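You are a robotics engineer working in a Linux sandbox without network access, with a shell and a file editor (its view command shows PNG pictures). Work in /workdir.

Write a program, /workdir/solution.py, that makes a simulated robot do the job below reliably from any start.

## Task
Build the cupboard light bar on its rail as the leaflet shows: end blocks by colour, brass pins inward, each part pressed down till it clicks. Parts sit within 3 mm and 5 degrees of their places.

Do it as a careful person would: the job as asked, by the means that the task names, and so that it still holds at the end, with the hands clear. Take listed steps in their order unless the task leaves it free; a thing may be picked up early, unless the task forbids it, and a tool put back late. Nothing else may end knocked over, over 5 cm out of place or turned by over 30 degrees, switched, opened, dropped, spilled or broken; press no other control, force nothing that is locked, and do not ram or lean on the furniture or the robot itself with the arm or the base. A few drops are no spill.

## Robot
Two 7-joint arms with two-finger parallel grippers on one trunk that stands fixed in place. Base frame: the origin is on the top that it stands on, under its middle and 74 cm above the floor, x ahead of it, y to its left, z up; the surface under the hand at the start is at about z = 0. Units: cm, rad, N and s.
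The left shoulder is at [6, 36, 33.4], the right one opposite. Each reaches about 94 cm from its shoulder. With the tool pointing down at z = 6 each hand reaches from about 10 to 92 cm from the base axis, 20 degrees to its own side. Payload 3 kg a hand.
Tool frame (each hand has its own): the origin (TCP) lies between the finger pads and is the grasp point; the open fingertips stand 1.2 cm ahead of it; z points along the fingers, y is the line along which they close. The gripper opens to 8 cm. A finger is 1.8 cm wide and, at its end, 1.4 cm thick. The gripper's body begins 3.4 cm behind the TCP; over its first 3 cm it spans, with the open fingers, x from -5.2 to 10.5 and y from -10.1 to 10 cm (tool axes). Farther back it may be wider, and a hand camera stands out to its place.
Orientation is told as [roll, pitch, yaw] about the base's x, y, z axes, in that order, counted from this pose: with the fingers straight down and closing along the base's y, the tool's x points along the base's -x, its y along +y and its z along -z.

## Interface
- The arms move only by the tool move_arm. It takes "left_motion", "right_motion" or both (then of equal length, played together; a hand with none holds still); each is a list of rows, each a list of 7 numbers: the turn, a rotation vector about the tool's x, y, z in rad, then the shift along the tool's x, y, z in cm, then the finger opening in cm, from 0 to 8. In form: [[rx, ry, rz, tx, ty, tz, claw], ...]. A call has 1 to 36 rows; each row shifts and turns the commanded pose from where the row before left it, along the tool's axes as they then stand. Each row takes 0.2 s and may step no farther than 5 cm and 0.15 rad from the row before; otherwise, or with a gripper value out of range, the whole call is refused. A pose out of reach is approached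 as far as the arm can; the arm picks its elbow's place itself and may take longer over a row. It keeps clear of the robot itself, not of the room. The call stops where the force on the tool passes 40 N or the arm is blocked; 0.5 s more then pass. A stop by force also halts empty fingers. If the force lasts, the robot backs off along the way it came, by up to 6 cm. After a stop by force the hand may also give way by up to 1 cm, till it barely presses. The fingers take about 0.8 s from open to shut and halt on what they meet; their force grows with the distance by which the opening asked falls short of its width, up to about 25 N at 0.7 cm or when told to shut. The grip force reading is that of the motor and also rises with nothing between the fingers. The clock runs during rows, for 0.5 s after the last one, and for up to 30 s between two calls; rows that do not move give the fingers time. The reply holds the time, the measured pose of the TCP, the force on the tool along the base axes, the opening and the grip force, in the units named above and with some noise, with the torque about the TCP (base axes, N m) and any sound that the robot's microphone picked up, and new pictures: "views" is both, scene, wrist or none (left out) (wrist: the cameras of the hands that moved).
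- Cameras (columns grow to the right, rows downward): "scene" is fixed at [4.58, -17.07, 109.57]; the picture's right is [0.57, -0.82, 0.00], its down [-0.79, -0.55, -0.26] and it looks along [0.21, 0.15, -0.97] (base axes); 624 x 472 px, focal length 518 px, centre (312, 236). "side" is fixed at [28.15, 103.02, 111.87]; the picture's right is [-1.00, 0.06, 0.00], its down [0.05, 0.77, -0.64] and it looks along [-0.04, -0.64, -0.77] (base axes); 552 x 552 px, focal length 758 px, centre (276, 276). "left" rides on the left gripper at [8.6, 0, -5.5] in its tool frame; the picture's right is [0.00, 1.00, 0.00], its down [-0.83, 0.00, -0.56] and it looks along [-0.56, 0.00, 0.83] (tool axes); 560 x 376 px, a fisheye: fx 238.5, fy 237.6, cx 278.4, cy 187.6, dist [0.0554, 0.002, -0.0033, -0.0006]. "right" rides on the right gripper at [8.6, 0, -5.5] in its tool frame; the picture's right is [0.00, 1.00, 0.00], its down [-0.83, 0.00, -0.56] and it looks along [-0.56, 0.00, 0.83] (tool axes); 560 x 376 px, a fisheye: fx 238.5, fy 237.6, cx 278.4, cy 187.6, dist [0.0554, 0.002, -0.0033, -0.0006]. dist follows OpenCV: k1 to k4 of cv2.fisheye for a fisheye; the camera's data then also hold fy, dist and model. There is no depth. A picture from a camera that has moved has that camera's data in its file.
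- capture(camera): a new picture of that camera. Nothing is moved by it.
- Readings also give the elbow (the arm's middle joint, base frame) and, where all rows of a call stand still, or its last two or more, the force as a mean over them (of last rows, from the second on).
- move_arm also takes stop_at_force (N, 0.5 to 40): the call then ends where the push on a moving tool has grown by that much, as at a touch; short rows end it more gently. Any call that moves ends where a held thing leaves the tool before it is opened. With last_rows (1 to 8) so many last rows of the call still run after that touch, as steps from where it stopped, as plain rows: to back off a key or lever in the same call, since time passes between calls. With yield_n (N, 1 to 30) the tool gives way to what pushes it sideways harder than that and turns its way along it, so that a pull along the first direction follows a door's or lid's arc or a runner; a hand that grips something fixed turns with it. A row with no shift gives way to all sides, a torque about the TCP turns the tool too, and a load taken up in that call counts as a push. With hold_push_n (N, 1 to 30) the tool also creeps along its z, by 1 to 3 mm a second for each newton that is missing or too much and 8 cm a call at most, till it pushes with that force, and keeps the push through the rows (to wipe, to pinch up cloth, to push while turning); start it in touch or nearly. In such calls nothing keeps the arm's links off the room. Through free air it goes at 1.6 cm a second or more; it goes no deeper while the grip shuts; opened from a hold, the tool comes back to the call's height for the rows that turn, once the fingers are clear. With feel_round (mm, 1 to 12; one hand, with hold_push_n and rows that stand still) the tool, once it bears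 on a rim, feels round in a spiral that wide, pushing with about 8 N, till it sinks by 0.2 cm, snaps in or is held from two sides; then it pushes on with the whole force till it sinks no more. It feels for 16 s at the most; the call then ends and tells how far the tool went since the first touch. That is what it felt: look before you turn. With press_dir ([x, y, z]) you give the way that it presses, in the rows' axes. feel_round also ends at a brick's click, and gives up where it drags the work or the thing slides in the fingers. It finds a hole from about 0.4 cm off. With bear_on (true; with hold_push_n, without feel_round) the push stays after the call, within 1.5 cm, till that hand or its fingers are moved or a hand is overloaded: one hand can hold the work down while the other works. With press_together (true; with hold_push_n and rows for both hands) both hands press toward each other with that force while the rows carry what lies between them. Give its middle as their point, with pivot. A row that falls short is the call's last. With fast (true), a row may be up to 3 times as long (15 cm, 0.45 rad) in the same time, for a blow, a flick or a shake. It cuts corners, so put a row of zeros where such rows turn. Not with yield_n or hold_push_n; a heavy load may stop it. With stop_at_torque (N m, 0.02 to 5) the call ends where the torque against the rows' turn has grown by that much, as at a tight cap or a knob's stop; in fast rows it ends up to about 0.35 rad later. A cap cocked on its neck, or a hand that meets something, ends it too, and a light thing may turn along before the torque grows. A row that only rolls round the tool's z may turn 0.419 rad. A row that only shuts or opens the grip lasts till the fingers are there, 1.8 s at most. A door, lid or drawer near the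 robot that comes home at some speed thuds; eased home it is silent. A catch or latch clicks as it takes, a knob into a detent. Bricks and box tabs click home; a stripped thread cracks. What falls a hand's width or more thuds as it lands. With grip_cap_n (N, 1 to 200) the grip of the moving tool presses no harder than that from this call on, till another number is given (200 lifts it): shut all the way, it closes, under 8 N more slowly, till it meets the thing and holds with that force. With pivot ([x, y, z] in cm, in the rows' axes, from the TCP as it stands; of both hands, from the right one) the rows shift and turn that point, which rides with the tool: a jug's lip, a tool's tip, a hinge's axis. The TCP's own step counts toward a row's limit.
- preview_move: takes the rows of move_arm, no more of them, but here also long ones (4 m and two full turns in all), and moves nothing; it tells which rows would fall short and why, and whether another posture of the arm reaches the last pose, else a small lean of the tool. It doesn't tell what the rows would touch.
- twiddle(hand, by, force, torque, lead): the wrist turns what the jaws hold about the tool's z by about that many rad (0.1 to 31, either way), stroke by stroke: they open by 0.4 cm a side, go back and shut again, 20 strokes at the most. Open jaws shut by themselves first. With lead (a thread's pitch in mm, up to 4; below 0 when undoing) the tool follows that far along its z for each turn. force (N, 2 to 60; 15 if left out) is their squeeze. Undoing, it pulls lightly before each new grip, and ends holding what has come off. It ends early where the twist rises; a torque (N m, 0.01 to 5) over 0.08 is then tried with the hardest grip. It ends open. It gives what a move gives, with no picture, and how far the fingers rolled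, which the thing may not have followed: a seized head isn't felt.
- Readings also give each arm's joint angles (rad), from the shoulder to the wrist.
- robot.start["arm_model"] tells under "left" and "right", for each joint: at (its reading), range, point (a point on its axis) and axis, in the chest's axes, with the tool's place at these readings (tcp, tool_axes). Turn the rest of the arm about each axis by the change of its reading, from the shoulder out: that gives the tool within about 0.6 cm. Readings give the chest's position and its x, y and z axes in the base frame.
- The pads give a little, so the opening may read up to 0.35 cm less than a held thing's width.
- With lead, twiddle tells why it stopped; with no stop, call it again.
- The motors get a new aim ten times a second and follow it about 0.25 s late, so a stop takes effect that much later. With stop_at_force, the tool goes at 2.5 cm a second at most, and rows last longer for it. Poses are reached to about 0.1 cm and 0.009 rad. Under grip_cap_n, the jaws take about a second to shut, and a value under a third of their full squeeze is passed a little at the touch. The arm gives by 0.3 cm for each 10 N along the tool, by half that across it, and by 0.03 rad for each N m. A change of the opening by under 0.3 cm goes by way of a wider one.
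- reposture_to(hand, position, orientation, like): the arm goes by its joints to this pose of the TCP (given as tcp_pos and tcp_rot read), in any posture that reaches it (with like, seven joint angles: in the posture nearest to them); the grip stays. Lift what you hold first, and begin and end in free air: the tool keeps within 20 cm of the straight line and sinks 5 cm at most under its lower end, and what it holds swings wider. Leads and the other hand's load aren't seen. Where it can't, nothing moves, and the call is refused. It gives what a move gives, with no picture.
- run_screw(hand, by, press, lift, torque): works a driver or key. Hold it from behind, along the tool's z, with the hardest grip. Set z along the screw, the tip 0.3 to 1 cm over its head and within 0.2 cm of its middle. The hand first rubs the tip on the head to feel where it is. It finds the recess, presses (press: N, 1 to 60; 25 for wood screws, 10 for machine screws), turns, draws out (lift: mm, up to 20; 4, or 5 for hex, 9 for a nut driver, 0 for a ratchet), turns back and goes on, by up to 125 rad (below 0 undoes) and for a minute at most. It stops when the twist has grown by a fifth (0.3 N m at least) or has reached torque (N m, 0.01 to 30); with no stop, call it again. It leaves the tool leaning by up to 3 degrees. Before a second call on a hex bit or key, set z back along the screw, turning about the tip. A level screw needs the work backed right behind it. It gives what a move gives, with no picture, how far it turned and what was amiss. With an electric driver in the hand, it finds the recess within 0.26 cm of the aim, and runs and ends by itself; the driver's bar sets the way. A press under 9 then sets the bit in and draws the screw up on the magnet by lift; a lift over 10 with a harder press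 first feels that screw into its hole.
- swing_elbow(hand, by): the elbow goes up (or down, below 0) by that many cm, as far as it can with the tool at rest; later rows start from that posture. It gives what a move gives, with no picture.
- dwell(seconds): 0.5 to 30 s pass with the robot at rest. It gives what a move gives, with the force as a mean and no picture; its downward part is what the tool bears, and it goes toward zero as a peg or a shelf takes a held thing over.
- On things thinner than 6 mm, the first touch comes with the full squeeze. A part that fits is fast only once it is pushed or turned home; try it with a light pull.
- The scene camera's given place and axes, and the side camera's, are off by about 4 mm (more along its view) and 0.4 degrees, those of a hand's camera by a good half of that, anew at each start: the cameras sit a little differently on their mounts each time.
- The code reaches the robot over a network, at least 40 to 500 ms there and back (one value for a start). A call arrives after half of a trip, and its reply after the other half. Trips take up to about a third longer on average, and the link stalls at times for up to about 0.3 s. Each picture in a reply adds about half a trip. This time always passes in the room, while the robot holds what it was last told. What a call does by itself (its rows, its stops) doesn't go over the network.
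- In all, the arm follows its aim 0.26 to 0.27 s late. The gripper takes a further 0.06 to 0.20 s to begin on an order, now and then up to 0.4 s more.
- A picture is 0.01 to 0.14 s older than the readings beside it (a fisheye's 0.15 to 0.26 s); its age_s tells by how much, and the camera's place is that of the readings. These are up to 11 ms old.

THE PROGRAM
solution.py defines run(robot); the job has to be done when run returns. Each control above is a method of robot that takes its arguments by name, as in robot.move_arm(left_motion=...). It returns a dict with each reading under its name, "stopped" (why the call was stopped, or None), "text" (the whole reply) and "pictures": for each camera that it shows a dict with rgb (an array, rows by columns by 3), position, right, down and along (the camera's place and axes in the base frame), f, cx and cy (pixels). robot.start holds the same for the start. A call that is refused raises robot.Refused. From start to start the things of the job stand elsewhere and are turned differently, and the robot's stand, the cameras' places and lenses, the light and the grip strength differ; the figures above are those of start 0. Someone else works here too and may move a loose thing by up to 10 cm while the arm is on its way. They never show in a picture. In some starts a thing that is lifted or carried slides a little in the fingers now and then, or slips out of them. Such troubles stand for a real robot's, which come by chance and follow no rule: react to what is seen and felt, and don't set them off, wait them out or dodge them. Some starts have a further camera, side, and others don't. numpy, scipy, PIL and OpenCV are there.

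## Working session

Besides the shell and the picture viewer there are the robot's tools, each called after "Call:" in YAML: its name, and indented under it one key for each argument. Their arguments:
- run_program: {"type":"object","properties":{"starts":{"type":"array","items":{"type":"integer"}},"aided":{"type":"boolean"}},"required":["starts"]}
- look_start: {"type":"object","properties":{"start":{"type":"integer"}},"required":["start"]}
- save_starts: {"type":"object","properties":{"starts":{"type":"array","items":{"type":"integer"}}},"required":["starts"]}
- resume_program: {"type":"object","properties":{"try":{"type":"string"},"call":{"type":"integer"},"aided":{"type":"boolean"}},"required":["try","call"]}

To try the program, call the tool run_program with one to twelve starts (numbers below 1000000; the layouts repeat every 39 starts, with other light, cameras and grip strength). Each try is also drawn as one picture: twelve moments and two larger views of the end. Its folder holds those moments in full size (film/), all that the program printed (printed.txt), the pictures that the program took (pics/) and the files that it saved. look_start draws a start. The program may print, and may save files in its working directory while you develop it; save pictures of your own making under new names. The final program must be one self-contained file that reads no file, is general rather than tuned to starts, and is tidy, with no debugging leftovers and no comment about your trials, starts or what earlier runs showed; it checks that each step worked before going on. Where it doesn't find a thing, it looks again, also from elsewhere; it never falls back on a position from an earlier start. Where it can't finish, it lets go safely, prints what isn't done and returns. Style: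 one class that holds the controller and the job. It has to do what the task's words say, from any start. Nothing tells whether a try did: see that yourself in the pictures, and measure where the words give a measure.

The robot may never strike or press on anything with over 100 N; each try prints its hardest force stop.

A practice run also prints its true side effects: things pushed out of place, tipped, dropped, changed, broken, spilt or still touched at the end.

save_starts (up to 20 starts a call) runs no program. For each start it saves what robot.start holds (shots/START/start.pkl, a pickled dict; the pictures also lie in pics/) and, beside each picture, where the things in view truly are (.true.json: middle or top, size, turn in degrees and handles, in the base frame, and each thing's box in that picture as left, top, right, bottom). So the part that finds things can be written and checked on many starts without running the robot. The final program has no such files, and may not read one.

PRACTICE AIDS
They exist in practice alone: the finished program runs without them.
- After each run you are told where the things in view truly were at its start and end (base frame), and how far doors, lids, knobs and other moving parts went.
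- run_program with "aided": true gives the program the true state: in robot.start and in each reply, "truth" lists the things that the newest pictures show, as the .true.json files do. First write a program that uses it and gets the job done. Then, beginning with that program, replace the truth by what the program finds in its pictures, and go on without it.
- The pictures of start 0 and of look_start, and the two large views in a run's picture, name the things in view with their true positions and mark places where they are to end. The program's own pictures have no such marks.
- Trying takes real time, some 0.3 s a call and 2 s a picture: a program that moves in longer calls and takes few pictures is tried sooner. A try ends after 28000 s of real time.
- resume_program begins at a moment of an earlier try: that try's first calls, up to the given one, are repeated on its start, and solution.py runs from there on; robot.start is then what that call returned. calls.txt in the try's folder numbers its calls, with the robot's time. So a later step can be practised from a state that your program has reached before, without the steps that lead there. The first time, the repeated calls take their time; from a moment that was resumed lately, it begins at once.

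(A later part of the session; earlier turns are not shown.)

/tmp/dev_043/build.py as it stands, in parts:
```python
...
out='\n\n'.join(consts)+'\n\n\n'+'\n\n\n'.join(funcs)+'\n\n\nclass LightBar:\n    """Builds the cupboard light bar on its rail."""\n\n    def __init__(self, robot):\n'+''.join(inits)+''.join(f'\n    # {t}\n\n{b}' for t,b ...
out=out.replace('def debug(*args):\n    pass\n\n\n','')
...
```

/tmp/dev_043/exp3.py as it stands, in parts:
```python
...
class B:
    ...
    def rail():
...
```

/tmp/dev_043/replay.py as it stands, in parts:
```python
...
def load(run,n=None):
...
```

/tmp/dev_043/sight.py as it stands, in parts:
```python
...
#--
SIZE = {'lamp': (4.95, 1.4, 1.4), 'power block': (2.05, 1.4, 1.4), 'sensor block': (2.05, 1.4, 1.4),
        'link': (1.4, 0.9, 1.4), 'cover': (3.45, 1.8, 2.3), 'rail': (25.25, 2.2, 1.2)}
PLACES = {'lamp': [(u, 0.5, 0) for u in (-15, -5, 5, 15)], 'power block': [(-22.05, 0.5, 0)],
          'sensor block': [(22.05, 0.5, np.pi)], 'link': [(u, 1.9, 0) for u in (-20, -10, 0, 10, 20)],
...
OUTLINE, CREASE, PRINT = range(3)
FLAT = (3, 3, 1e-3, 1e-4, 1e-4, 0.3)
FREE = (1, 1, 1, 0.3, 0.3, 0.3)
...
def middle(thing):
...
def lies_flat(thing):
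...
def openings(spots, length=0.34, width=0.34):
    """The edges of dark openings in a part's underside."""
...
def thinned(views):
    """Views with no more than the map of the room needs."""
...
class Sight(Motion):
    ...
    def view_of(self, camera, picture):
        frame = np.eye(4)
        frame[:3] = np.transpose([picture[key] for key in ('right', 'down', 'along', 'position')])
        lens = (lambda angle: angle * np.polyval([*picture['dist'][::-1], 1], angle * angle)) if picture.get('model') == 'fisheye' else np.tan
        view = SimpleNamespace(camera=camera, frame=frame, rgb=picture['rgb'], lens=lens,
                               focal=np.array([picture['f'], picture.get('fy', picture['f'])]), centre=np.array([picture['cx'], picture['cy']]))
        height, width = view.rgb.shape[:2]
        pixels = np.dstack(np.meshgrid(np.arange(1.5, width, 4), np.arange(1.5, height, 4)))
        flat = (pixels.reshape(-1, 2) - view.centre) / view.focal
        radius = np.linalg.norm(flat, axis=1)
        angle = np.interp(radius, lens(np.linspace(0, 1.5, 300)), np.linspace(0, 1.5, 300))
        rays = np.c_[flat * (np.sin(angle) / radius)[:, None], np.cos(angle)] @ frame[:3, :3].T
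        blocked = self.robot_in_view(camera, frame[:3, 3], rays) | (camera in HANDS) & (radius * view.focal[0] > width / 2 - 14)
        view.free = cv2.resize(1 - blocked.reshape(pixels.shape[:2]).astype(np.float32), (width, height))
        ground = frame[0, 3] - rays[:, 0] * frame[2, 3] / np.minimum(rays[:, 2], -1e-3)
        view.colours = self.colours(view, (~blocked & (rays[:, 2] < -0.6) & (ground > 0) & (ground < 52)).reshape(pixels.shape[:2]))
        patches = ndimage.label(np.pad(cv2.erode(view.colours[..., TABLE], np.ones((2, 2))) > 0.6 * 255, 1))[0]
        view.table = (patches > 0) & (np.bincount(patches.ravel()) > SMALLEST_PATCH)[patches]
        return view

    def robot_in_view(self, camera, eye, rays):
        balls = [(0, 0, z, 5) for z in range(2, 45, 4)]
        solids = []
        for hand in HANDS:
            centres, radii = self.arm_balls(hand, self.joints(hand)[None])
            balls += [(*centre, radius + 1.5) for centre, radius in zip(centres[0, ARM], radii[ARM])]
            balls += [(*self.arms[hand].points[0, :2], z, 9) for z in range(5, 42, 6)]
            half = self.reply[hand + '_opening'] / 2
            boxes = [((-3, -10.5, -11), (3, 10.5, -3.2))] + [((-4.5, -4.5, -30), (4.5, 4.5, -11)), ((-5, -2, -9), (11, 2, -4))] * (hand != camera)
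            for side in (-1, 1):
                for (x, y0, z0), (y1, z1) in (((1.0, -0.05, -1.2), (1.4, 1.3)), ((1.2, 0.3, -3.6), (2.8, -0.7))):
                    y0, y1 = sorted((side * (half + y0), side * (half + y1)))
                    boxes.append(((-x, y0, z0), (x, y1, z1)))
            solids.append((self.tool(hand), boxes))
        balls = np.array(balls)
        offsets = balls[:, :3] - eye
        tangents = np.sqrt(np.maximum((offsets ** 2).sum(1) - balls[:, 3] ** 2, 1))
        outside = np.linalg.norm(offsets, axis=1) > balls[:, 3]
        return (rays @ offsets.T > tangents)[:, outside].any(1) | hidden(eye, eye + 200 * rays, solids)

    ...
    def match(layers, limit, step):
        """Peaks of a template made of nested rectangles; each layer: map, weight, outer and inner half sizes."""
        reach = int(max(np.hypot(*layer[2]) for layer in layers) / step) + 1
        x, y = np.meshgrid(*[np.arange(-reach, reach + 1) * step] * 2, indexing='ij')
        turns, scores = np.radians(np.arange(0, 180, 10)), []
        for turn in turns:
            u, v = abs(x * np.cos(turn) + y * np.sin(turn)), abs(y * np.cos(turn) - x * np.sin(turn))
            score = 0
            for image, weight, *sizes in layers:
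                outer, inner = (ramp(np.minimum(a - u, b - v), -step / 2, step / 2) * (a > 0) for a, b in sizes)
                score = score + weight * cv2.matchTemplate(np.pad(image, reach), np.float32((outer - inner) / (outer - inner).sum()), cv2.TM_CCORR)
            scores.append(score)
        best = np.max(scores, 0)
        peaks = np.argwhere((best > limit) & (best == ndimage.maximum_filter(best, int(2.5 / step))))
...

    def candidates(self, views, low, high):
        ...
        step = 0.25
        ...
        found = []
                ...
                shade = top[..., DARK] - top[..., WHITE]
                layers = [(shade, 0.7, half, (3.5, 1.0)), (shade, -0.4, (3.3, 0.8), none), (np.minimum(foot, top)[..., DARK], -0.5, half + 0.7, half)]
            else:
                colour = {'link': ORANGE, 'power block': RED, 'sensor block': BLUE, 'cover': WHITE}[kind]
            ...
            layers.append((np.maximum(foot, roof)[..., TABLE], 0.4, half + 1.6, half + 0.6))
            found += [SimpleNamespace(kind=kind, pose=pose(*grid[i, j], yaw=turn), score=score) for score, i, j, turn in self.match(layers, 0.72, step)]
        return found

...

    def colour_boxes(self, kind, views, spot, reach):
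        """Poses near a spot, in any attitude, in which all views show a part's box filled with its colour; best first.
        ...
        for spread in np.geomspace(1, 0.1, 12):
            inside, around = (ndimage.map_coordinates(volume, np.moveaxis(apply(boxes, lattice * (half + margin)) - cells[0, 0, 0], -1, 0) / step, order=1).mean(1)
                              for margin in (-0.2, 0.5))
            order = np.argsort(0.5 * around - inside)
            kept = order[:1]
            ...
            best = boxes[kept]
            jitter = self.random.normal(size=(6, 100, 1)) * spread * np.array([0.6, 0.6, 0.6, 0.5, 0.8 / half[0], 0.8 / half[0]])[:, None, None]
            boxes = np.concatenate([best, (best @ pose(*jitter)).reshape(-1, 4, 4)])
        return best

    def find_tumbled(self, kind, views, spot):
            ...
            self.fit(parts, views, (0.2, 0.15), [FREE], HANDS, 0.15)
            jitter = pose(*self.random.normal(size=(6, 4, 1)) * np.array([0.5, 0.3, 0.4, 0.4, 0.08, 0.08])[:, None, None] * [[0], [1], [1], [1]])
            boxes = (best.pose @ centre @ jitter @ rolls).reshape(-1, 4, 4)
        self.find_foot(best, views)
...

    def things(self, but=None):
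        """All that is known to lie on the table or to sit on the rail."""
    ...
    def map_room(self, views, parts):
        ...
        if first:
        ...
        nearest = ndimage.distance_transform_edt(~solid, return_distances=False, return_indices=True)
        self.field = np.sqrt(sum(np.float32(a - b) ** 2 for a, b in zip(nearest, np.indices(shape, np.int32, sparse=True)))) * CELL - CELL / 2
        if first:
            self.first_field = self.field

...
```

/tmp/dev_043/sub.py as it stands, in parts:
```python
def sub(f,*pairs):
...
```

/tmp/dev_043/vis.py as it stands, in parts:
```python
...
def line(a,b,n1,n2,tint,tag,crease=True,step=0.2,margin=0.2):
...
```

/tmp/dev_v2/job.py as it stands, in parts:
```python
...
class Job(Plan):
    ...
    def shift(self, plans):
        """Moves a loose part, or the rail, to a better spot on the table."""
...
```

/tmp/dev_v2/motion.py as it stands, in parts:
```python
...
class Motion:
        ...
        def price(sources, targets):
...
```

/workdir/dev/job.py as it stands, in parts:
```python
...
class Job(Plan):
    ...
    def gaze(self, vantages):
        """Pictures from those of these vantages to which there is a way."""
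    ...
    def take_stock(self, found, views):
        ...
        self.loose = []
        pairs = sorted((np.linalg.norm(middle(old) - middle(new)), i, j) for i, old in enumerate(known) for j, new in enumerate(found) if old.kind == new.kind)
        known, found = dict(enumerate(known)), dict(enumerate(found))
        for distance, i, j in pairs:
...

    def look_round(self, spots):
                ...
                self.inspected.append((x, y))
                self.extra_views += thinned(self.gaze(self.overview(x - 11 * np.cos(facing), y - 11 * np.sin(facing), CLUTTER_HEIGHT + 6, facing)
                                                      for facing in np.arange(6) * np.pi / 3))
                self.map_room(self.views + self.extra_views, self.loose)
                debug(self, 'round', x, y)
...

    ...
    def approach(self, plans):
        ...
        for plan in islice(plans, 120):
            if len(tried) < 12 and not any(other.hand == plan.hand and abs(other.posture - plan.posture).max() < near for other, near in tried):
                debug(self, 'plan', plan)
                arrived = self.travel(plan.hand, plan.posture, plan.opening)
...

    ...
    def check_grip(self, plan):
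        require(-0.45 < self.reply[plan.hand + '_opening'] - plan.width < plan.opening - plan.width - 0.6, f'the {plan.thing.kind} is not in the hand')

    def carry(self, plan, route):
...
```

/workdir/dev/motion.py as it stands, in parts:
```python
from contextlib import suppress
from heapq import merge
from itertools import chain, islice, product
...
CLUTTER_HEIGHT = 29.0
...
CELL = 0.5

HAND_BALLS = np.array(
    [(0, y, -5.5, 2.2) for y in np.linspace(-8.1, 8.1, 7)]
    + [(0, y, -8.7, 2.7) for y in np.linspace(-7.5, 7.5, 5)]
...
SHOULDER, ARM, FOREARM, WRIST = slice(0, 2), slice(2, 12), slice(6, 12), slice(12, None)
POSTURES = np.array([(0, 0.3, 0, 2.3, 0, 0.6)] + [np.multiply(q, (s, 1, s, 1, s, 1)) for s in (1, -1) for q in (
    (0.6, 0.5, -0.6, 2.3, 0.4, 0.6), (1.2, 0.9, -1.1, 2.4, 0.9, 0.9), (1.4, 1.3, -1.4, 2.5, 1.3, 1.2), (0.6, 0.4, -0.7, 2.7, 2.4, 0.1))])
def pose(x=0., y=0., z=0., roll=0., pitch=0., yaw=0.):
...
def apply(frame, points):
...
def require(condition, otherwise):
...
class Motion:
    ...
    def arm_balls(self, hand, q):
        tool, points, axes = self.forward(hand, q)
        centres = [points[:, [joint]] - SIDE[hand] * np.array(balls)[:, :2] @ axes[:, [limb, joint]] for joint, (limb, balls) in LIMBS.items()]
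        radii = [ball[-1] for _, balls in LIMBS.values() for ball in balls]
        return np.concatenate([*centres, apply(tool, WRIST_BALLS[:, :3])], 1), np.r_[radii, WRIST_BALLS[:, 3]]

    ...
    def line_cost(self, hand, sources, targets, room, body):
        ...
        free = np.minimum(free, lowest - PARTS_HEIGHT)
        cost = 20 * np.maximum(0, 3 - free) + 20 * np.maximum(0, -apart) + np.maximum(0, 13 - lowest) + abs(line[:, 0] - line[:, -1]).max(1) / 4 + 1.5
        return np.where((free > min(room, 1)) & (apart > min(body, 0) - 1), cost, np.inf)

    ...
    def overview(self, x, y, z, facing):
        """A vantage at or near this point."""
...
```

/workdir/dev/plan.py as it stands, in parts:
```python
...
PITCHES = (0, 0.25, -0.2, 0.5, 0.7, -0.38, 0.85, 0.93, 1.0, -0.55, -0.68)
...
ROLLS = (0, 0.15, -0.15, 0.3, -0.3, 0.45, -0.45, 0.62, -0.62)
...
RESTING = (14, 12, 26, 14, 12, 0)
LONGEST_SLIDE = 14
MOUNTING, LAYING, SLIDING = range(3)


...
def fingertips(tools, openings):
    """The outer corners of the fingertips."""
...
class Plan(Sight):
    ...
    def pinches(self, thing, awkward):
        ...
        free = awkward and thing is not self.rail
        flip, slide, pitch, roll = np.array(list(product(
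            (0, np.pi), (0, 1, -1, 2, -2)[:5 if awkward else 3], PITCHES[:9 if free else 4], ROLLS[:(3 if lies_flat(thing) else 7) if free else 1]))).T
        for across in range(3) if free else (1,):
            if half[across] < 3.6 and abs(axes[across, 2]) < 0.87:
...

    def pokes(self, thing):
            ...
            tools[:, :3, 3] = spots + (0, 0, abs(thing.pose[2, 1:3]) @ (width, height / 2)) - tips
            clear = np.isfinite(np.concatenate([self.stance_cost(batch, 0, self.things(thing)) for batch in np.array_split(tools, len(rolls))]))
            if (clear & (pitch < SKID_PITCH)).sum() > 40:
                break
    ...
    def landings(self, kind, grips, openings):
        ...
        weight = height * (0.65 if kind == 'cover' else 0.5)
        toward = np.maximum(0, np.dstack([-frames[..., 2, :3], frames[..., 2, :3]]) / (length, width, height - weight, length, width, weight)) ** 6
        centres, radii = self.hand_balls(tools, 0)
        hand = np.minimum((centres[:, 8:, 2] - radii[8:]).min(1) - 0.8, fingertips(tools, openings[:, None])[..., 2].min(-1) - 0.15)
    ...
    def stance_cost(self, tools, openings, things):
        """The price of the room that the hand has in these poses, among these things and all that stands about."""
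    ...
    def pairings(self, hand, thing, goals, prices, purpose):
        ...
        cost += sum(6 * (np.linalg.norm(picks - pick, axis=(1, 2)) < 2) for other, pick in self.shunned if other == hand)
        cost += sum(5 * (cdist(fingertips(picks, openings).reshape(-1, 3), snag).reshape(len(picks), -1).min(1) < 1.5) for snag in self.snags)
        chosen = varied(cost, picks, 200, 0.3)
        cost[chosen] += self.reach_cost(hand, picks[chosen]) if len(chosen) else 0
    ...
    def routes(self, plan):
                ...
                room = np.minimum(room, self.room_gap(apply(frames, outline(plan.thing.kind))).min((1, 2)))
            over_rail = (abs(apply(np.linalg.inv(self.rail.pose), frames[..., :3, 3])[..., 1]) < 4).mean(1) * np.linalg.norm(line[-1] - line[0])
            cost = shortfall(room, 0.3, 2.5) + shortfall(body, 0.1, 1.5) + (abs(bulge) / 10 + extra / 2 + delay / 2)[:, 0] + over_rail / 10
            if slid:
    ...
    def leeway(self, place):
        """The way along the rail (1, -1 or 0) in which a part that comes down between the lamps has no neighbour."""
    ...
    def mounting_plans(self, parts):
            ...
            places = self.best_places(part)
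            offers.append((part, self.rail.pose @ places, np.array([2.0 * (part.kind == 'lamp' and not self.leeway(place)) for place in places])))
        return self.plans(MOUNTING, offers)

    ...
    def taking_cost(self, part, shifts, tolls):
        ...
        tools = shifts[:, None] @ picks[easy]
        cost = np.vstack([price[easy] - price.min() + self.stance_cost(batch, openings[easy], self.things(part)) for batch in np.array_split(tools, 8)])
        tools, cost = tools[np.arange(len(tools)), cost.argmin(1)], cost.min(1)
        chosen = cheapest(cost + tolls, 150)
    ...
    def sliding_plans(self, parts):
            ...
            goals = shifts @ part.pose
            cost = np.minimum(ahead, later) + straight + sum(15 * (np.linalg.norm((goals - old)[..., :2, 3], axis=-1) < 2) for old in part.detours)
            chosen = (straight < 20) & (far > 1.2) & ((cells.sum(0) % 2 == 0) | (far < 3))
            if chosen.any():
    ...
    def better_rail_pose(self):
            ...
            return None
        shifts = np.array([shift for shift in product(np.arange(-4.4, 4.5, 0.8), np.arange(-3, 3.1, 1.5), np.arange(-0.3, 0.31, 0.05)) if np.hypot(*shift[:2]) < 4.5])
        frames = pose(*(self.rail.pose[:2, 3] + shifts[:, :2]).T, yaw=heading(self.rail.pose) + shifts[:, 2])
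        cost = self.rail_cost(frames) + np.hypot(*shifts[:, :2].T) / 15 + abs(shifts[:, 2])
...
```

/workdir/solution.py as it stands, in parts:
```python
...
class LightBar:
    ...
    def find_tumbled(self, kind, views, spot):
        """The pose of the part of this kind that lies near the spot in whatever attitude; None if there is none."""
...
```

```bash
cd /workdir/dev; cat > ed.py <<'EOF'
from sub import sub
sub('motion.py',
("@ axes[:, [limb, joint]] for joint,","@ axes[:, [limb, joint]]\n                   for joint,"),
(" + np.maximum(0, 13 - lowest) + abs(line"," + np.maximum(0, 13 - lowest)\n        cost += abs(line"),
("from contextlib import suppress\n",'''"""Builds a cupboard light bar on its rail: lamp modules, end blocks, link pieces and covers, in the leaflet's order.

Lengths are in cm, angles in rad and forces in N. A pose is a 4 x 4 frame in the base frame; a thing's own frame lies
in the middle of its foot, with x along its length.
"""
from contextlib import suppress
'''),
("\nHAND_BALLS = np.array(","\n# The robot's shape, as balls (x, y, z, radius) in the tool's frame.\nHAND_BALLS = np.array("),
("POSTURES = np.array([(0, 0.3","# The angles of the first six joints from which the search for a posture sets out.\nPOSTURES = np.array([(0, 0.3"))
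sub('sight.py',
("SIZE = {'lamp'","# Half the length, half the width and the height.\nSIZE = {'lamp'"),
("PLACES = {'lamp'","# In the order of assembly: how far along the rail, from its middle toward the blue end, how high and how turned.\nPLACES = {'lamp'"),
("FLAT = (3, 3,","# How far a fit may shift and turn a thing or a camera: x, y, z, roll, pitch, yaw.\nFLAT = (3, 3,"),
("""        lens = (lambda angle: angle * np.polyval([*picture['dist'][::-1], 1], angle * angle)) if picture.get('model') == 'fisheye' else np.tan
        view = SimpleNamespace(camera=camera, frame=frame, rgb=picture['rgb'], lens=lens,
                               focal=np.array([picture['f'], picture.get('fy', picture['f'])]), centre=np.array([picture['cx'], picture['cy']]))
""","""        fisheye = picture.get('model') == 'fisheye'
        lens = (lambda angle: angle * np.polyval([*picture['dist'][::-1], 1], angle * angle)) if fisheye else np.tan
        focal, centre = np.array([(picture['f'], picture.get('fy', picture['f'])), (picture['cx'], picture['cy'])])
        view = SimpleNamespace(camera=camera, frame=frame, rgb=picture['rgb'], lens=lens, focal=focal, centre=centre)
"""),
("(3, 10.5, -3.2))] + [((-4.5,","(3, 10.5, -3.2))]\n            boxes += [((-4.5,"),
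("""                score = score + weight * cv2.matchTemplate(np.pad(image, reach), np.float32((outer - inner) / (outer - inner).sum()), cv2.TM_CCORR)
""","""                template = np.float32((outer - inner) / (outer - inner).sum())
                score = score + weight * cv2.matchTemplate(np.pad(image, reach), template, cv2.TM_CCORR)
"""),
("(3.3, 0.8), none), (np.minimum","(3.3, 0.8), none),\n                          (np.minimum"),
("score=score) for score, i,","score=score)\n                      for score, i,"),
("""            inside, around = (ndimage.map_coordinates(volume, np.moveaxis(apply(boxes, lattice * (half + margin)) - cells[0, 0, 0], -1, 0) / step, order=1).mean(1)
                              for margin in (-0.2, 0.5))
""","""            shells = [apply(boxes, lattice * (half + margin)) - cells[0, 0, 0] for margin in (-0.2, 0.5)]
            inside, around = (ndimage.map_coordinates(volume, np.moveaxis(shell, -1, 0) / step, order=1).mean(1) for shell in shells)
"""),
("""            jitter = self.random.normal(size=(6, 100, 1)) * spread * np.array([0.6, 0.6, 0.6, 0.5, 0.8 / half[0], 0.8 / half[0]])[:, None, None]
            boxes = np.concatenate([best, (best @ pose(*jitter)).reshape(-1, 4, 4)])
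""","""            jitter = self.jitter(100, spread * np.array([0.6, 0.6, 0.6, 0.5, 0.8 / half[0], 0.8 / half[0]]))
            boxes = (best @ jitter).reshape(-1, 4, 4)
"""),
("""            jitter = pose(*self.random.normal(size=(6, 4, 1)) * np.array([0.5, 0.3, 0.4, 0.4, 0.08, 0.08])[:, None, None] * [[0], [1], [1], [1]])
""","""            jitter = self.jitter(3, (0.5, 0.3, 0.4, 0.4, 0.08, 0.08))
"""),
("""    def colour_boxes(self""","""    def jitter(self, count, spreads):
        \"\"\"A column of changes of pose: none at all, then so many random ones.\"\"\"
        return pose(*np.vstack([np.zeros(6), self.random.normal(size=(count, 6)) * spreads]).T)[:, None]

    def colour_boxes(self"""),
("""        self.field = np.sqrt(sum(np.float32(a - b) ** 2 for a, b in zip(nearest, np.indices(shape, np.int32, sparse=True)))) * CELL - CELL / 2
""","""        cells = np.indices(shape, np.int32, sparse=True)
        self.field = np.sqrt(sum(np.float32(a - b) ** 2 for a, b in zip(nearest, cells))) * CELL - CELL / 2
"""))
sub('plan.py',
("""        flip, slide, pitch, roll = np.array(list(product(
            (0, np.pi), (0, 1, -1, 2, -2)[:5 if awkward else 3], PITCHES[:9 if free else 4], ROLLS[:(3 if lies_flat(thing) else 7) if free else 1]))).T
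""","""        pitches, rolls = (PITCHES[:9], ROLLS[:3 if lies_flat(thing) else 7]) if free else (PITCHES[:4], ROLLS[:1])
        flip, slide, pitch, roll = np.array(list(product((0, np.pi), (0, 1, -1, 2, -2)[:5 if awkward else 3], pitches, rolls))).T
"""),
("""            clear = np.isfinite(np.concatenate([self.stance_cost(batch, 0, self.things(thing)) for batch in np.array_split(tools, len(rolls))]))
""","""            batches = np.array_split(tools, len(rolls))
            clear = np.isfinite(np.concatenate([self.stance_cost(batch, 0, self.things(thing)) for batch in batches]))
"""),
("""        toward = np.maximum(0, np.dstack([-frames[..., 2, :3], frames[..., 2, :3]]) / (length, width, height - weight, length, width, weight)) ** 6
""","""        faces = (length, width, height - weight, length, width, weight)
        toward = np.maximum(0, np.dstack([-frames[..., 2, :3], frames[..., 2, :3]]) / faces) ** 6
"""),
("""        cost += sum(5 * (cdist(fingertips(picks, openings).reshape(-1, 3), snag).reshape(len(picks), -1).min(1) < 1.5) for snag in self.snags)
""","""        tips = fingertips(picks, openings)[:, :, None]
        cost += sum(5 * (np.linalg.norm(tips - snag, axis=-1) < 1.5).any((1, 2)) for snag in self.snags)
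"""),
("""            over_rail = (abs(apply(np.linalg.inv(self.rail.pose), frames[..., :3, 3])[..., 1]) < 4).mean(1) * np.linalg.norm(line[-1] - line[0])
""","""            aside = apply(np.linalg.inv(self.rail.pose), frames[..., :3, 3])[..., 1]
            over_rail = (abs(aside) < 4).mean(1) * np.linalg.norm(line[-1] - line[0])
"""),
("""            offers.append((part, self.rail.pose @ places, np.array([2.0 * (part.kind == 'lamp' and not self.leeway(place)) for place in places])))
""","""            prices = np.array([2.0 * (part.kind == 'lamp' and not self.leeway(place)) for place in places])
            offers.append((part, self.rail.pose @ places, prices))
"""),
("""        cost = np.vstack([price[easy] - price.min() + self.stance_cost(batch, openings[easy], self.things(part)) for batch in np.array_split(tools, 8)])
""","""        cost = np.vstack([self.stance_cost(batch, openings[easy], self.things(part)) for batch in np.array_split(tools, 8)])
        cost += price[easy] - price.min()
"""),
("""            cost = np.minimum(ahead, later) + straight + sum(15""","""            cost = np.minimum(ahead, later) + straight
            cost += sum(15"""),
("""        shifts = np.array([shift for shift in product(np.arange(-4.4, 4.5, 0.8), np.arange(-3, 3.1, 1.5), np.arange(-0.3, 0.31, 0.05)) if np.hypot(*shift[:2]) < 4.5])
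""","""        shifts = np.array(list(product(np.arange(-4.4, 4.5, 0.8), np.arange(-3, 3.1, 1.5), np.arange(-0.3, 0.31, 0.05))))
        shifts = shifts[np.hypot(*shifts[:, :2].T) < LONGEST_RAIL_SHIFT]
"""),
("LONGEST_SLIDE = 14\n","LONGEST_SLIDE = 14\nLONGEST_RAIL_SHIFT = 4.5\n"))
sub('job.py',
("middle(new)), i, j) for i, old","middle(new)), i, j)\n                       for i, old"),
("""                self.extra_views += thinned(self.gaze(self.overview(x - 11 * np.cos(facing), y - 11 * np.sin(facing), CLUTTER_HEIGHT + 6, facing)
                                                      for facing in np.arange(6) * np.pi / 3))
""","""                ring = [self.overview(x - 11 * np.cos(facing), y - 11 * np.sin(facing), CLUTTER_HEIGHT + 6, facing)
                        for facing in np.arange(6) * np.pi / 3]
                self.extra_views += thinned(self.gaze(ring))
"""),
("""            if len(tried) < 12 and not any(other.hand == plan.hand and abs(other.posture - plan.posture).max() < near for other, near in tried):
""","""            new = not any(other.hand == plan.hand and abs(other.posture - plan.posture).max() < near for other, near in tried)
            if new and len(tried) < 12:
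"""),
("""        require(-0.45 < self.reply[plan.hand + '_opening'] - plan.width < plan.opening - plan.width - 0.6, f'the {plan.thing.kind} is not in the hand')
""","""        opening = self.reply[plan.hand + '_opening']
        require(plan.width - 0.45 < opening < plan.opening - 0.6, f'the {plan.thing.kind} is not in the hand')
"""))
EOF
python ed.py; python build.py; awk 'length>140 && !/debug\(|_log\(/ {print NR": "$0}' ../solution.py | cut -c1-100; cat ttumb.py | head -30
```

```text
1845 lines
1789:     _pk.dump(dict(start={k: v for k, v in m.robot.start.items() if k != 'pictures'}, views=out
1802:         if what.get('stopped') and 'as much as was asked' not in what['stopped'] or 'out of re
from replay import *
KIND={'light rail':'rail','lamp module':'lamp','power block':'power block','sensor block':'sensor block','link piece':'link','opal cover':'cover'}
fs=sorted(glob.glob('/workdir/runs/0*_start*/*_close.pkl')); ims=[]
for k in list(map(int,sys.argv[1:])) or range(len(fs)):
    m,V,d=load(fs[k]); t=d['truth']; kind=KIND[t['name']]; t0=time.time()
    p=m.find_tumbled(kind,V,np.array(t['centre'])+(1,-1,0))
    h={'lamp':2.15,'power block':2.25,'sensor block':2.25}.get(kind,SIZE[kind][2])
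    c=apply(p.pose,np.array([[0,0,h/2]]))[0]
    print(k,kind,'tilt %d/%d'%(np.degrees(np.arccos(p.pose[2,2])),t['tilt']),'yaw %d'%(np.degrees(wrap(2*(heading(p.pose)-np.radians(t['yaw']))))/2),'err',c-t['centre'],'sup %.2f ev %d rival %d'%(p.support,p.evidence,p.rival),'%.1fs'%(time.time()-t0))
```

```bash
cd /workdir/dev; cat > z1.py <<'EOF'
from replay import *
for f in sorted(glob.glob('/workdir/runs/046_*/*_tumb.pkl'))[::2]:
    m,V,d=load(f); t=d['thing']; m.room_gap=lambda p,at_first=False: 9+0*p[...,2]
    P=m.find_tumbled(t.kind,V,d['spot']); q=SimpleNamespace(kind=t.kind,pose=P)
    print(f[14:],t.kind,middle(q)-middle(t),P[:3,2]@t.pose[:3,2])
EOF
python z1.py; python town2.py | cut -c1-150 | head -20; python tplan.py 3 7 | cut -c1-170; python build.py final; sed -n 1,125p ../solution.py
```

```text
046_start33/002_tumb.pkl link [0. 0. 0.] 0.999999982867397
046_start33/004_tumb.pkl lamp [ 0.  0. -0.] 0.999999999254797
046_start33/007_tumb.pkl power block [-0. -0. -0.] 0.9999999999980677
046_start33/010_tumb.pkl link [0. 0. 0.] 0.9999999858429093
046_start33/012_tumb.pkl lamp [ 0. -0.  0.] 0.999999977026426
046_start33/016_tumb.pkl link [0.   0.   0.01] 0.9999975038773119
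046_start33/020_tumb.pkl link [0. 0. 0.] 0.9999999999966291
046_start33/024_tumb.pkl lamp [-0. -0.  0.] 0.9999999999938101
046_start35/003_tumb.pkl power block [ 0.  0. -0.] 0.9999999762536637
046_start35/006_tumb.pkl link [-0. -0. -0.] 0.9999999485826612
046_start35/008_tumb.pkl lamp [-0.  0.  0.] 0.9999999999944057
046_start35/011_tumb.pkl link [-0.  0. -0.] 0.9999998411747335
046_start35/016_tumb.pkl power block [0. 0. 0.] 0.9999999993157943
046_start35/020_tumb.pkl power block [-0. -0. -0.] 0.9999999999979056
046_start35/024_tumb.pkl link [-0.  0. -0.] 0.9999999994692312
046_start35/030_tumb.pkl link [ 0. -0.  0.] 0.9999999999998539
41
4 0
   SLIDE link [16. 41.] -> [17. 40.]  left cost 92.1 grip [-0.3 -0.3  3.3] [-0.68 -0.45] [-0.68 -0.45] q [-2.2  1.   1.4  3.  -1.1  1.6 -1.9] 2.8s
      way (np.int64(0), 2, np.float64(3.184491514210009))
42
0 0
43
2 0
   SLIDE link [16. 41.] -> [17. 40.]  left cost 99.2 grip [-0.3 -0.6  3.3] [-0.68 -0.45] [-0.68 -0.45] q [-2.2  0.6  1.6  3.  -0.8  1.3 -2.1] 2.6s
      way (np.int64(0), 3, np.float64(3.1844028246946294))
44
2 0
   SLIDE link [16. 41.] -> [17. 40.]  left cost 95.4 grip [-0.3 -0.3  3.3] [-0.68 -0.45] [-0.68 -0.45] q [-2.2  1.   1.4  3.  -1.1  1.6 -1.9] 2.6s
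      way (np.int64(0), 2, np.float64(3.184418347884936))
46
15 6
   SLIDE link [16. 41.] -> [18. 40.]  right cost 82.7 grip [-0.4 -0.6  3.3] [-0.68 -0.45] [-0.68 -0.45] q [ 0.9  1.4  0.8  0.9  0.   1.2 -2.4] 3.2s
      way (np.int64(0), 1, np.float64(13.184421375616907))
   SLIDE link [16. 41.] -> [18. 40.]  left cost 86.9 grip [-0.4 -0.6  3.3] [-0.68 -0.45] [-0.68 -0.45] q [-2.1  1.   1.5  3.  -1.1  1.6 -1.9] 3.2s
      way (np.int64(0), 2, np.float64(3.1844213756168713))
3 15 rail cost [0.]
   LAY power block [45. 27.] -> [40. 12.]  left cost 4.8 grip [ 0.  -0.   1.8] [0. 0.] [0. 0.] q [ 0.2  0.2 -0.   2.7 -0.   0.3  0.2] 5.5s
   SLIDE link [40. 39.] -> [45. 34.]  left cost 13.5 grip [ 0.  -0.   2.6] [0. 0.] [0. 0.] q [ 0.8  0.  -0.8  2.9  0.2  0.2  1.8] 3.9s
   LAY cover [46. 16.] -> [36. 18.]  right cost 3.9 grip [ 0.  -0.   2.2] [0. 0.] [0. 0.] q [ 0.9  0.7  0.   1.8 -0.   0.7  0.8] 4.1s
  28 s []
7 15 rail cost [0.]
   SLIDE lamp [10. 19.] -> [16.  9.]  right cost 16.9 grip [0.2 0.6 2.8] [-0.2 -0. ] [-0.2  0. ] q [ 0.4  0.8  1.   2.2 -1.2  0.6  0.5] 4.6s
   LAY link [37. 44.] -> [36. 25.]  left cost 16.6 grip [-0.8 -0.   2.1] [0.7 0. ] [0.7 0. ] q [ 0.3  0.1 -0.2  2.8 -1.   0.8 -0.4] 6.1s
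   SLIDE link [32. 42.] -> [42. 38.]  left cost 27.2 grip [-0.2 -0.2  2.9] [0.85 0.  ] [0.85 0.  ] q [ 0.3  0.1 -0.1  2.8 -0.7  1.  -0.2] 3.9s
   LAY cover [43.  1.] -> [36.  7.]  left cost 3.2 grip [ 0.  -0.   2.2] [0. 0.] [-0.  0.] q [ 0.8  0.4 -0.   2.3  0.   0.4  0.8] 5.5s
   LAY cover [27. 35.] -> [36. 23.]  right cost 11.3 grip [ 0.  -0.5  2.4] [-0.2  0. ] [-0.2  0. ] q [ 0.9  0.9  0.5  1.5 -0.4  0.7 -0.3] 2.8s
  35 s []
1762 lines
"""Builds a cupboard light bar on its rail: lamp modules, end blocks, link pieces and covers, in the leaflet's order.

Lengths are in cm, angles in rad and forces in N. A pose is a 4 x 4 frame in the base frame; a thing's own frame lies
in the middle of its foot, with x along its length.
"""
from contextlib import suppress
from heapq import merge
from itertools import chain, islice, product
from types import SimpleNamespace

import cv2
import numpy as np
from scipy import ndimage
from scipy.sparse import csgraph
from scipy.spatial.distance import cdist
from scipy.spatial.transform import Rotation

HANDS = ('left', 'right')
SIDE = {'left': 1, 'right': -1}
DOWN = np.diag([-1., 1., -1., 1.])
CAMERA = np.array([8.6, 0, -5.5])
CLUTTER_HEIGHT = 29.0
PARTS_HEIGHT = 3.3
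CELL = 0.5

# The robot's shape, as balls (x, y, z, radius) in the tool's frame.
HAND_BALLS = np.array(
    [(0, y, -5.5, 2.2) for y in np.linspace(-8.1, 8.1, 7)]
    + [(0, y, -8.7, 2.7) for y in np.linspace(-7.5, 7.5, 5)]
    + [(x, y, -4.2, 0.85) for x in (-1.2, 1.2) for y in (-9.5, 9.5)]
    + [(-3.7, 0, -5.5, 1.8), (-3.7, 0, -7.2, 1.8), (9.1, -0.7, -6.6, 1.6), (9.1, 0.7, -6.6, 1.6), (5.5, 0, -8, 1.2),
       (0, -5.3, -13, 3.6), (0, 5.3, -13, 3.6), (0, 0, -13, 4.5), (0, 0, -19, 4.6), (0, 0, -25, 4.6)])
FINGER_BALLS = np.array([(-0.3, 0.7, 0.5, 0.75), (0.3, 0.7, 0.5, 0.75), (0, 0.8, -0.7, 1.0), (0, 1.5, -2.3, 1.2)])
WRIST_BALLS = np.array([(0, 0, -1, 2.5), (0, -6, -7, 5), (0, 6, -7, 5), (8, 0, -6, 3), (0, 0, -14, 6), (0, 0, -20, 5), (0, 0, -25, 5)])
# For each of three joints: the joint whose axis runs along the limb, and balls as (along that, along its own axis, radius).
LIMBS = {1: (2, [(1.5, -6.1, 8.6), (1.5, 6.1, 8.6), (14, 0, 6.5), (24, 0, 6.5)]), 3: (4, [(0, -5.5, 6.8), (0, 5.5, 6.8)]),
         5: (4, [(-29, 0, 6.5), (-22, 0, 6), (-15.5, 5, 5), (-8, 8.5, 4.6), (0, 7.5, 5), (0, 0, 5.5)])}
SHOULDER, ARM, FOREARM, WRIST = slice(0, 2), slice(2, 12), slice(6, 12), slice(12, None)
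# The angles of the first six joints from which the search for a posture sets out.
POSTURES = np.array([(0, 0.3, 0, 2.3, 0, 0.6)] + [np.multiply(q, (s, 1, s, 1, s, 1)) for s in (1, -1) for q in (
    (0.6, 0.5, -0.6, 2.3, 0.4, 0.6), (1.2, 0.9, -1.1, 2.4, 0.9, 0.9), (1.4, 1.3, -1.4, 2.5, 1.3, 1.2), (0.6, 0.4, -0.7, 2.7, 2.4, 0.1))])

# Half the length, half the width and the height.
SIZE = {'lamp': (4.95, 1.4, 1.4), 'power block': (2.05, 1.4, 1.4), 'sensor block': (2.05, 1.4, 1.4),
        'link': (1.4, 0.9, 1.4), 'cover': (3.45, 1.8, 2.3), 'rail': (25.25, 2.2, 1.2)}
# In the order of assembly: how far along the rail, from its middle toward the blue end, how high and how turned.
PLACES = {'lamp': [(u, 0.5, 0) for u in (-15, -5, 5, 15)], 'power block': [(-22.05, 0.5, 0)],
          'sensor block': [(22.05, 0.5, np.pi)], 'link': [(u, 1.9, 0) for u in (-20, -10, 0, 10, 20)],
          'cover': [(u, 0.5, 0) for u in (-15, -5, 5, 15)]}
TINT = {'bright': (.58, .58, .58), 'dark': (-.58, -.58, -.58), 'orange': (.7, 0, -.7), 'red': (.8, -.4, -.4),
        'blue': (-.7, 0, .7), 'any': (0, 0, 0)}
TABLE, ORANGE, RED, BLUE, DARK, WHITE = range(6)
# How much each of these colour classes, and being seen at all, speaks for a kind of part.
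LOOKS = {'lamp': (0, 0, 0, 0, 1, 0.9, 0), 'power block': (0, 0, 1, 0, 0.3, 0, 0), 'sensor block': (0, 0, 0, 1, 0.3, 0, 0),
         'link': (0, 1, 0, 0, 0, 0, 0), 'cover': (-0.9, -0.9, -0.9, -0.9, -0.6, 0.1, 0.9)}
# How far from the middle the two holes in a part's foot lie.
HOLES = {'lamp': 3, 'power block': 1, 'sensor block': 1, 'link': 0.75}
OUTLINE, CREASE, PRINT = range(3)
# How far a fit may shift and turn a thing or a camera: x, y, z, roll, pitch, yaw.
FLAT = (3, 3, 1e-3, 1e-4, 1e-4, 0.3)
FREE = (1, 1, 1, 0.3, 0.3, 0.3)
MOUNT = (0.3, 0.3, 0.4, 0.006, 0.006, 0.006)
BEVEL = 0.03
SHRINK = 0.2
LEAFLET_SLOPE = 1.65
# A smaller patch of the table's colour, in pixels, may be print on a leaflet.
SMALLEST_PATCH = 700

GRIP_DEPTH = {'cover': 1.3, 'rail': 1.0}
PLAY = 0.9
CARRY_HEIGHT = 4.1
LOOK_HEIGHT = 5.5
PITCHES = (0, 0.25, -0.2, 0.5, 0.7, -0.38, 0.85, 0.93, 1.0, -0.55, -0.68)
# Leaning farther than this, a fingertip bears on its smooth edge and drags poorly.
SKID_PITCH = 0.9
ROLLS = (0, 0.15, -0.15, 0.3, -0.3, 0.45, -0.45, 0.62, -0.62)
# The price of a part's coming to rest on its +x, +y, +z, -x, -y or -z face.
RESTING = (14, 12, 26, 14, 12, 0)
LONGEST_SLIDE = 14
LONGEST_RAIL_SHIFT = 4.5
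MOUNTING, LAYING, SLIDING = range(3)

# How far above its seat a part first meets what it goes into or over.
ENTRY = {'lamp': 0.6, 'power block': 0.6, 'sensor block': 0.6, 'link': 0.8, 'cover': 1.4}
RAIL_KNOWN = (0.3, 0.3, 1e-3, 1e-4, 1e-4, 0.02)
TUMBLED = (0.3, 0.3, 0.3, 0.02, 0.02, 0.02)
HELD_FIRMLY = (0.3, 0.1, 0.005, 0.002, 0.002, 0.006)
HELD_ANYHOW = (0.6, 0.1, 0.4, 0.004, 0.2, 0.006)
SUNK = 0.25
SEATED_WITHIN = 0.45
PRESS_FORCE = 12
AWKWARD = 12
MOST_DETOURS = 10
MOST_STEPS = 90
MOST_SETBACKS = 30
MOST_REPEATS = 12


def pose(x=0., y=0., z=0., roll=0., pitch=0., yaw=0.):
    values = np.stack(np.broadcast_arrays(x, y, z, roll, pitch, yaw), -1).astype(float)
    out = np.zeros(values.shape[:-1] + (4, 4))
    out[..., :3, :3] = Rotation.from_euler('xyz', values[..., 3:].reshape(-1, 3)).as_matrix().reshape(out[..., :3, :3].shape)
    out[..., :3, 3], out[..., 3, 3] = values[..., :3], 1
    return out


def apply(frame, points):
    return points @ np.swapaxes(frame[..., :3, :3], -1, -2) + frame[..., None, :3, 3]


def heading(frame):
    return np.arctan2(frame[..., 1, 0], frame[..., 0, 0])


def wrap(angle):
    return (angle + np.pi) % (2 * np.pi) - np.pi


def raised(frame, by):
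    return pose(z=by) @ frame


def backed(tool, by):
    """The tool drawn upward in the plane of its fingers."""
    return pose(*by * ((0, 0, 1) - tool[2, 1] * tool[:3, 1])) @ tool
```

```bash
cd /workdir; cp solution.py /tmp/solution_final_047.py; rm -rf /tmp/dev_047; cp -r dev /tmp/dev_047; grep -n "debug\|truth\|open(\|pickle" solution.py
```

```text
(no output)
```

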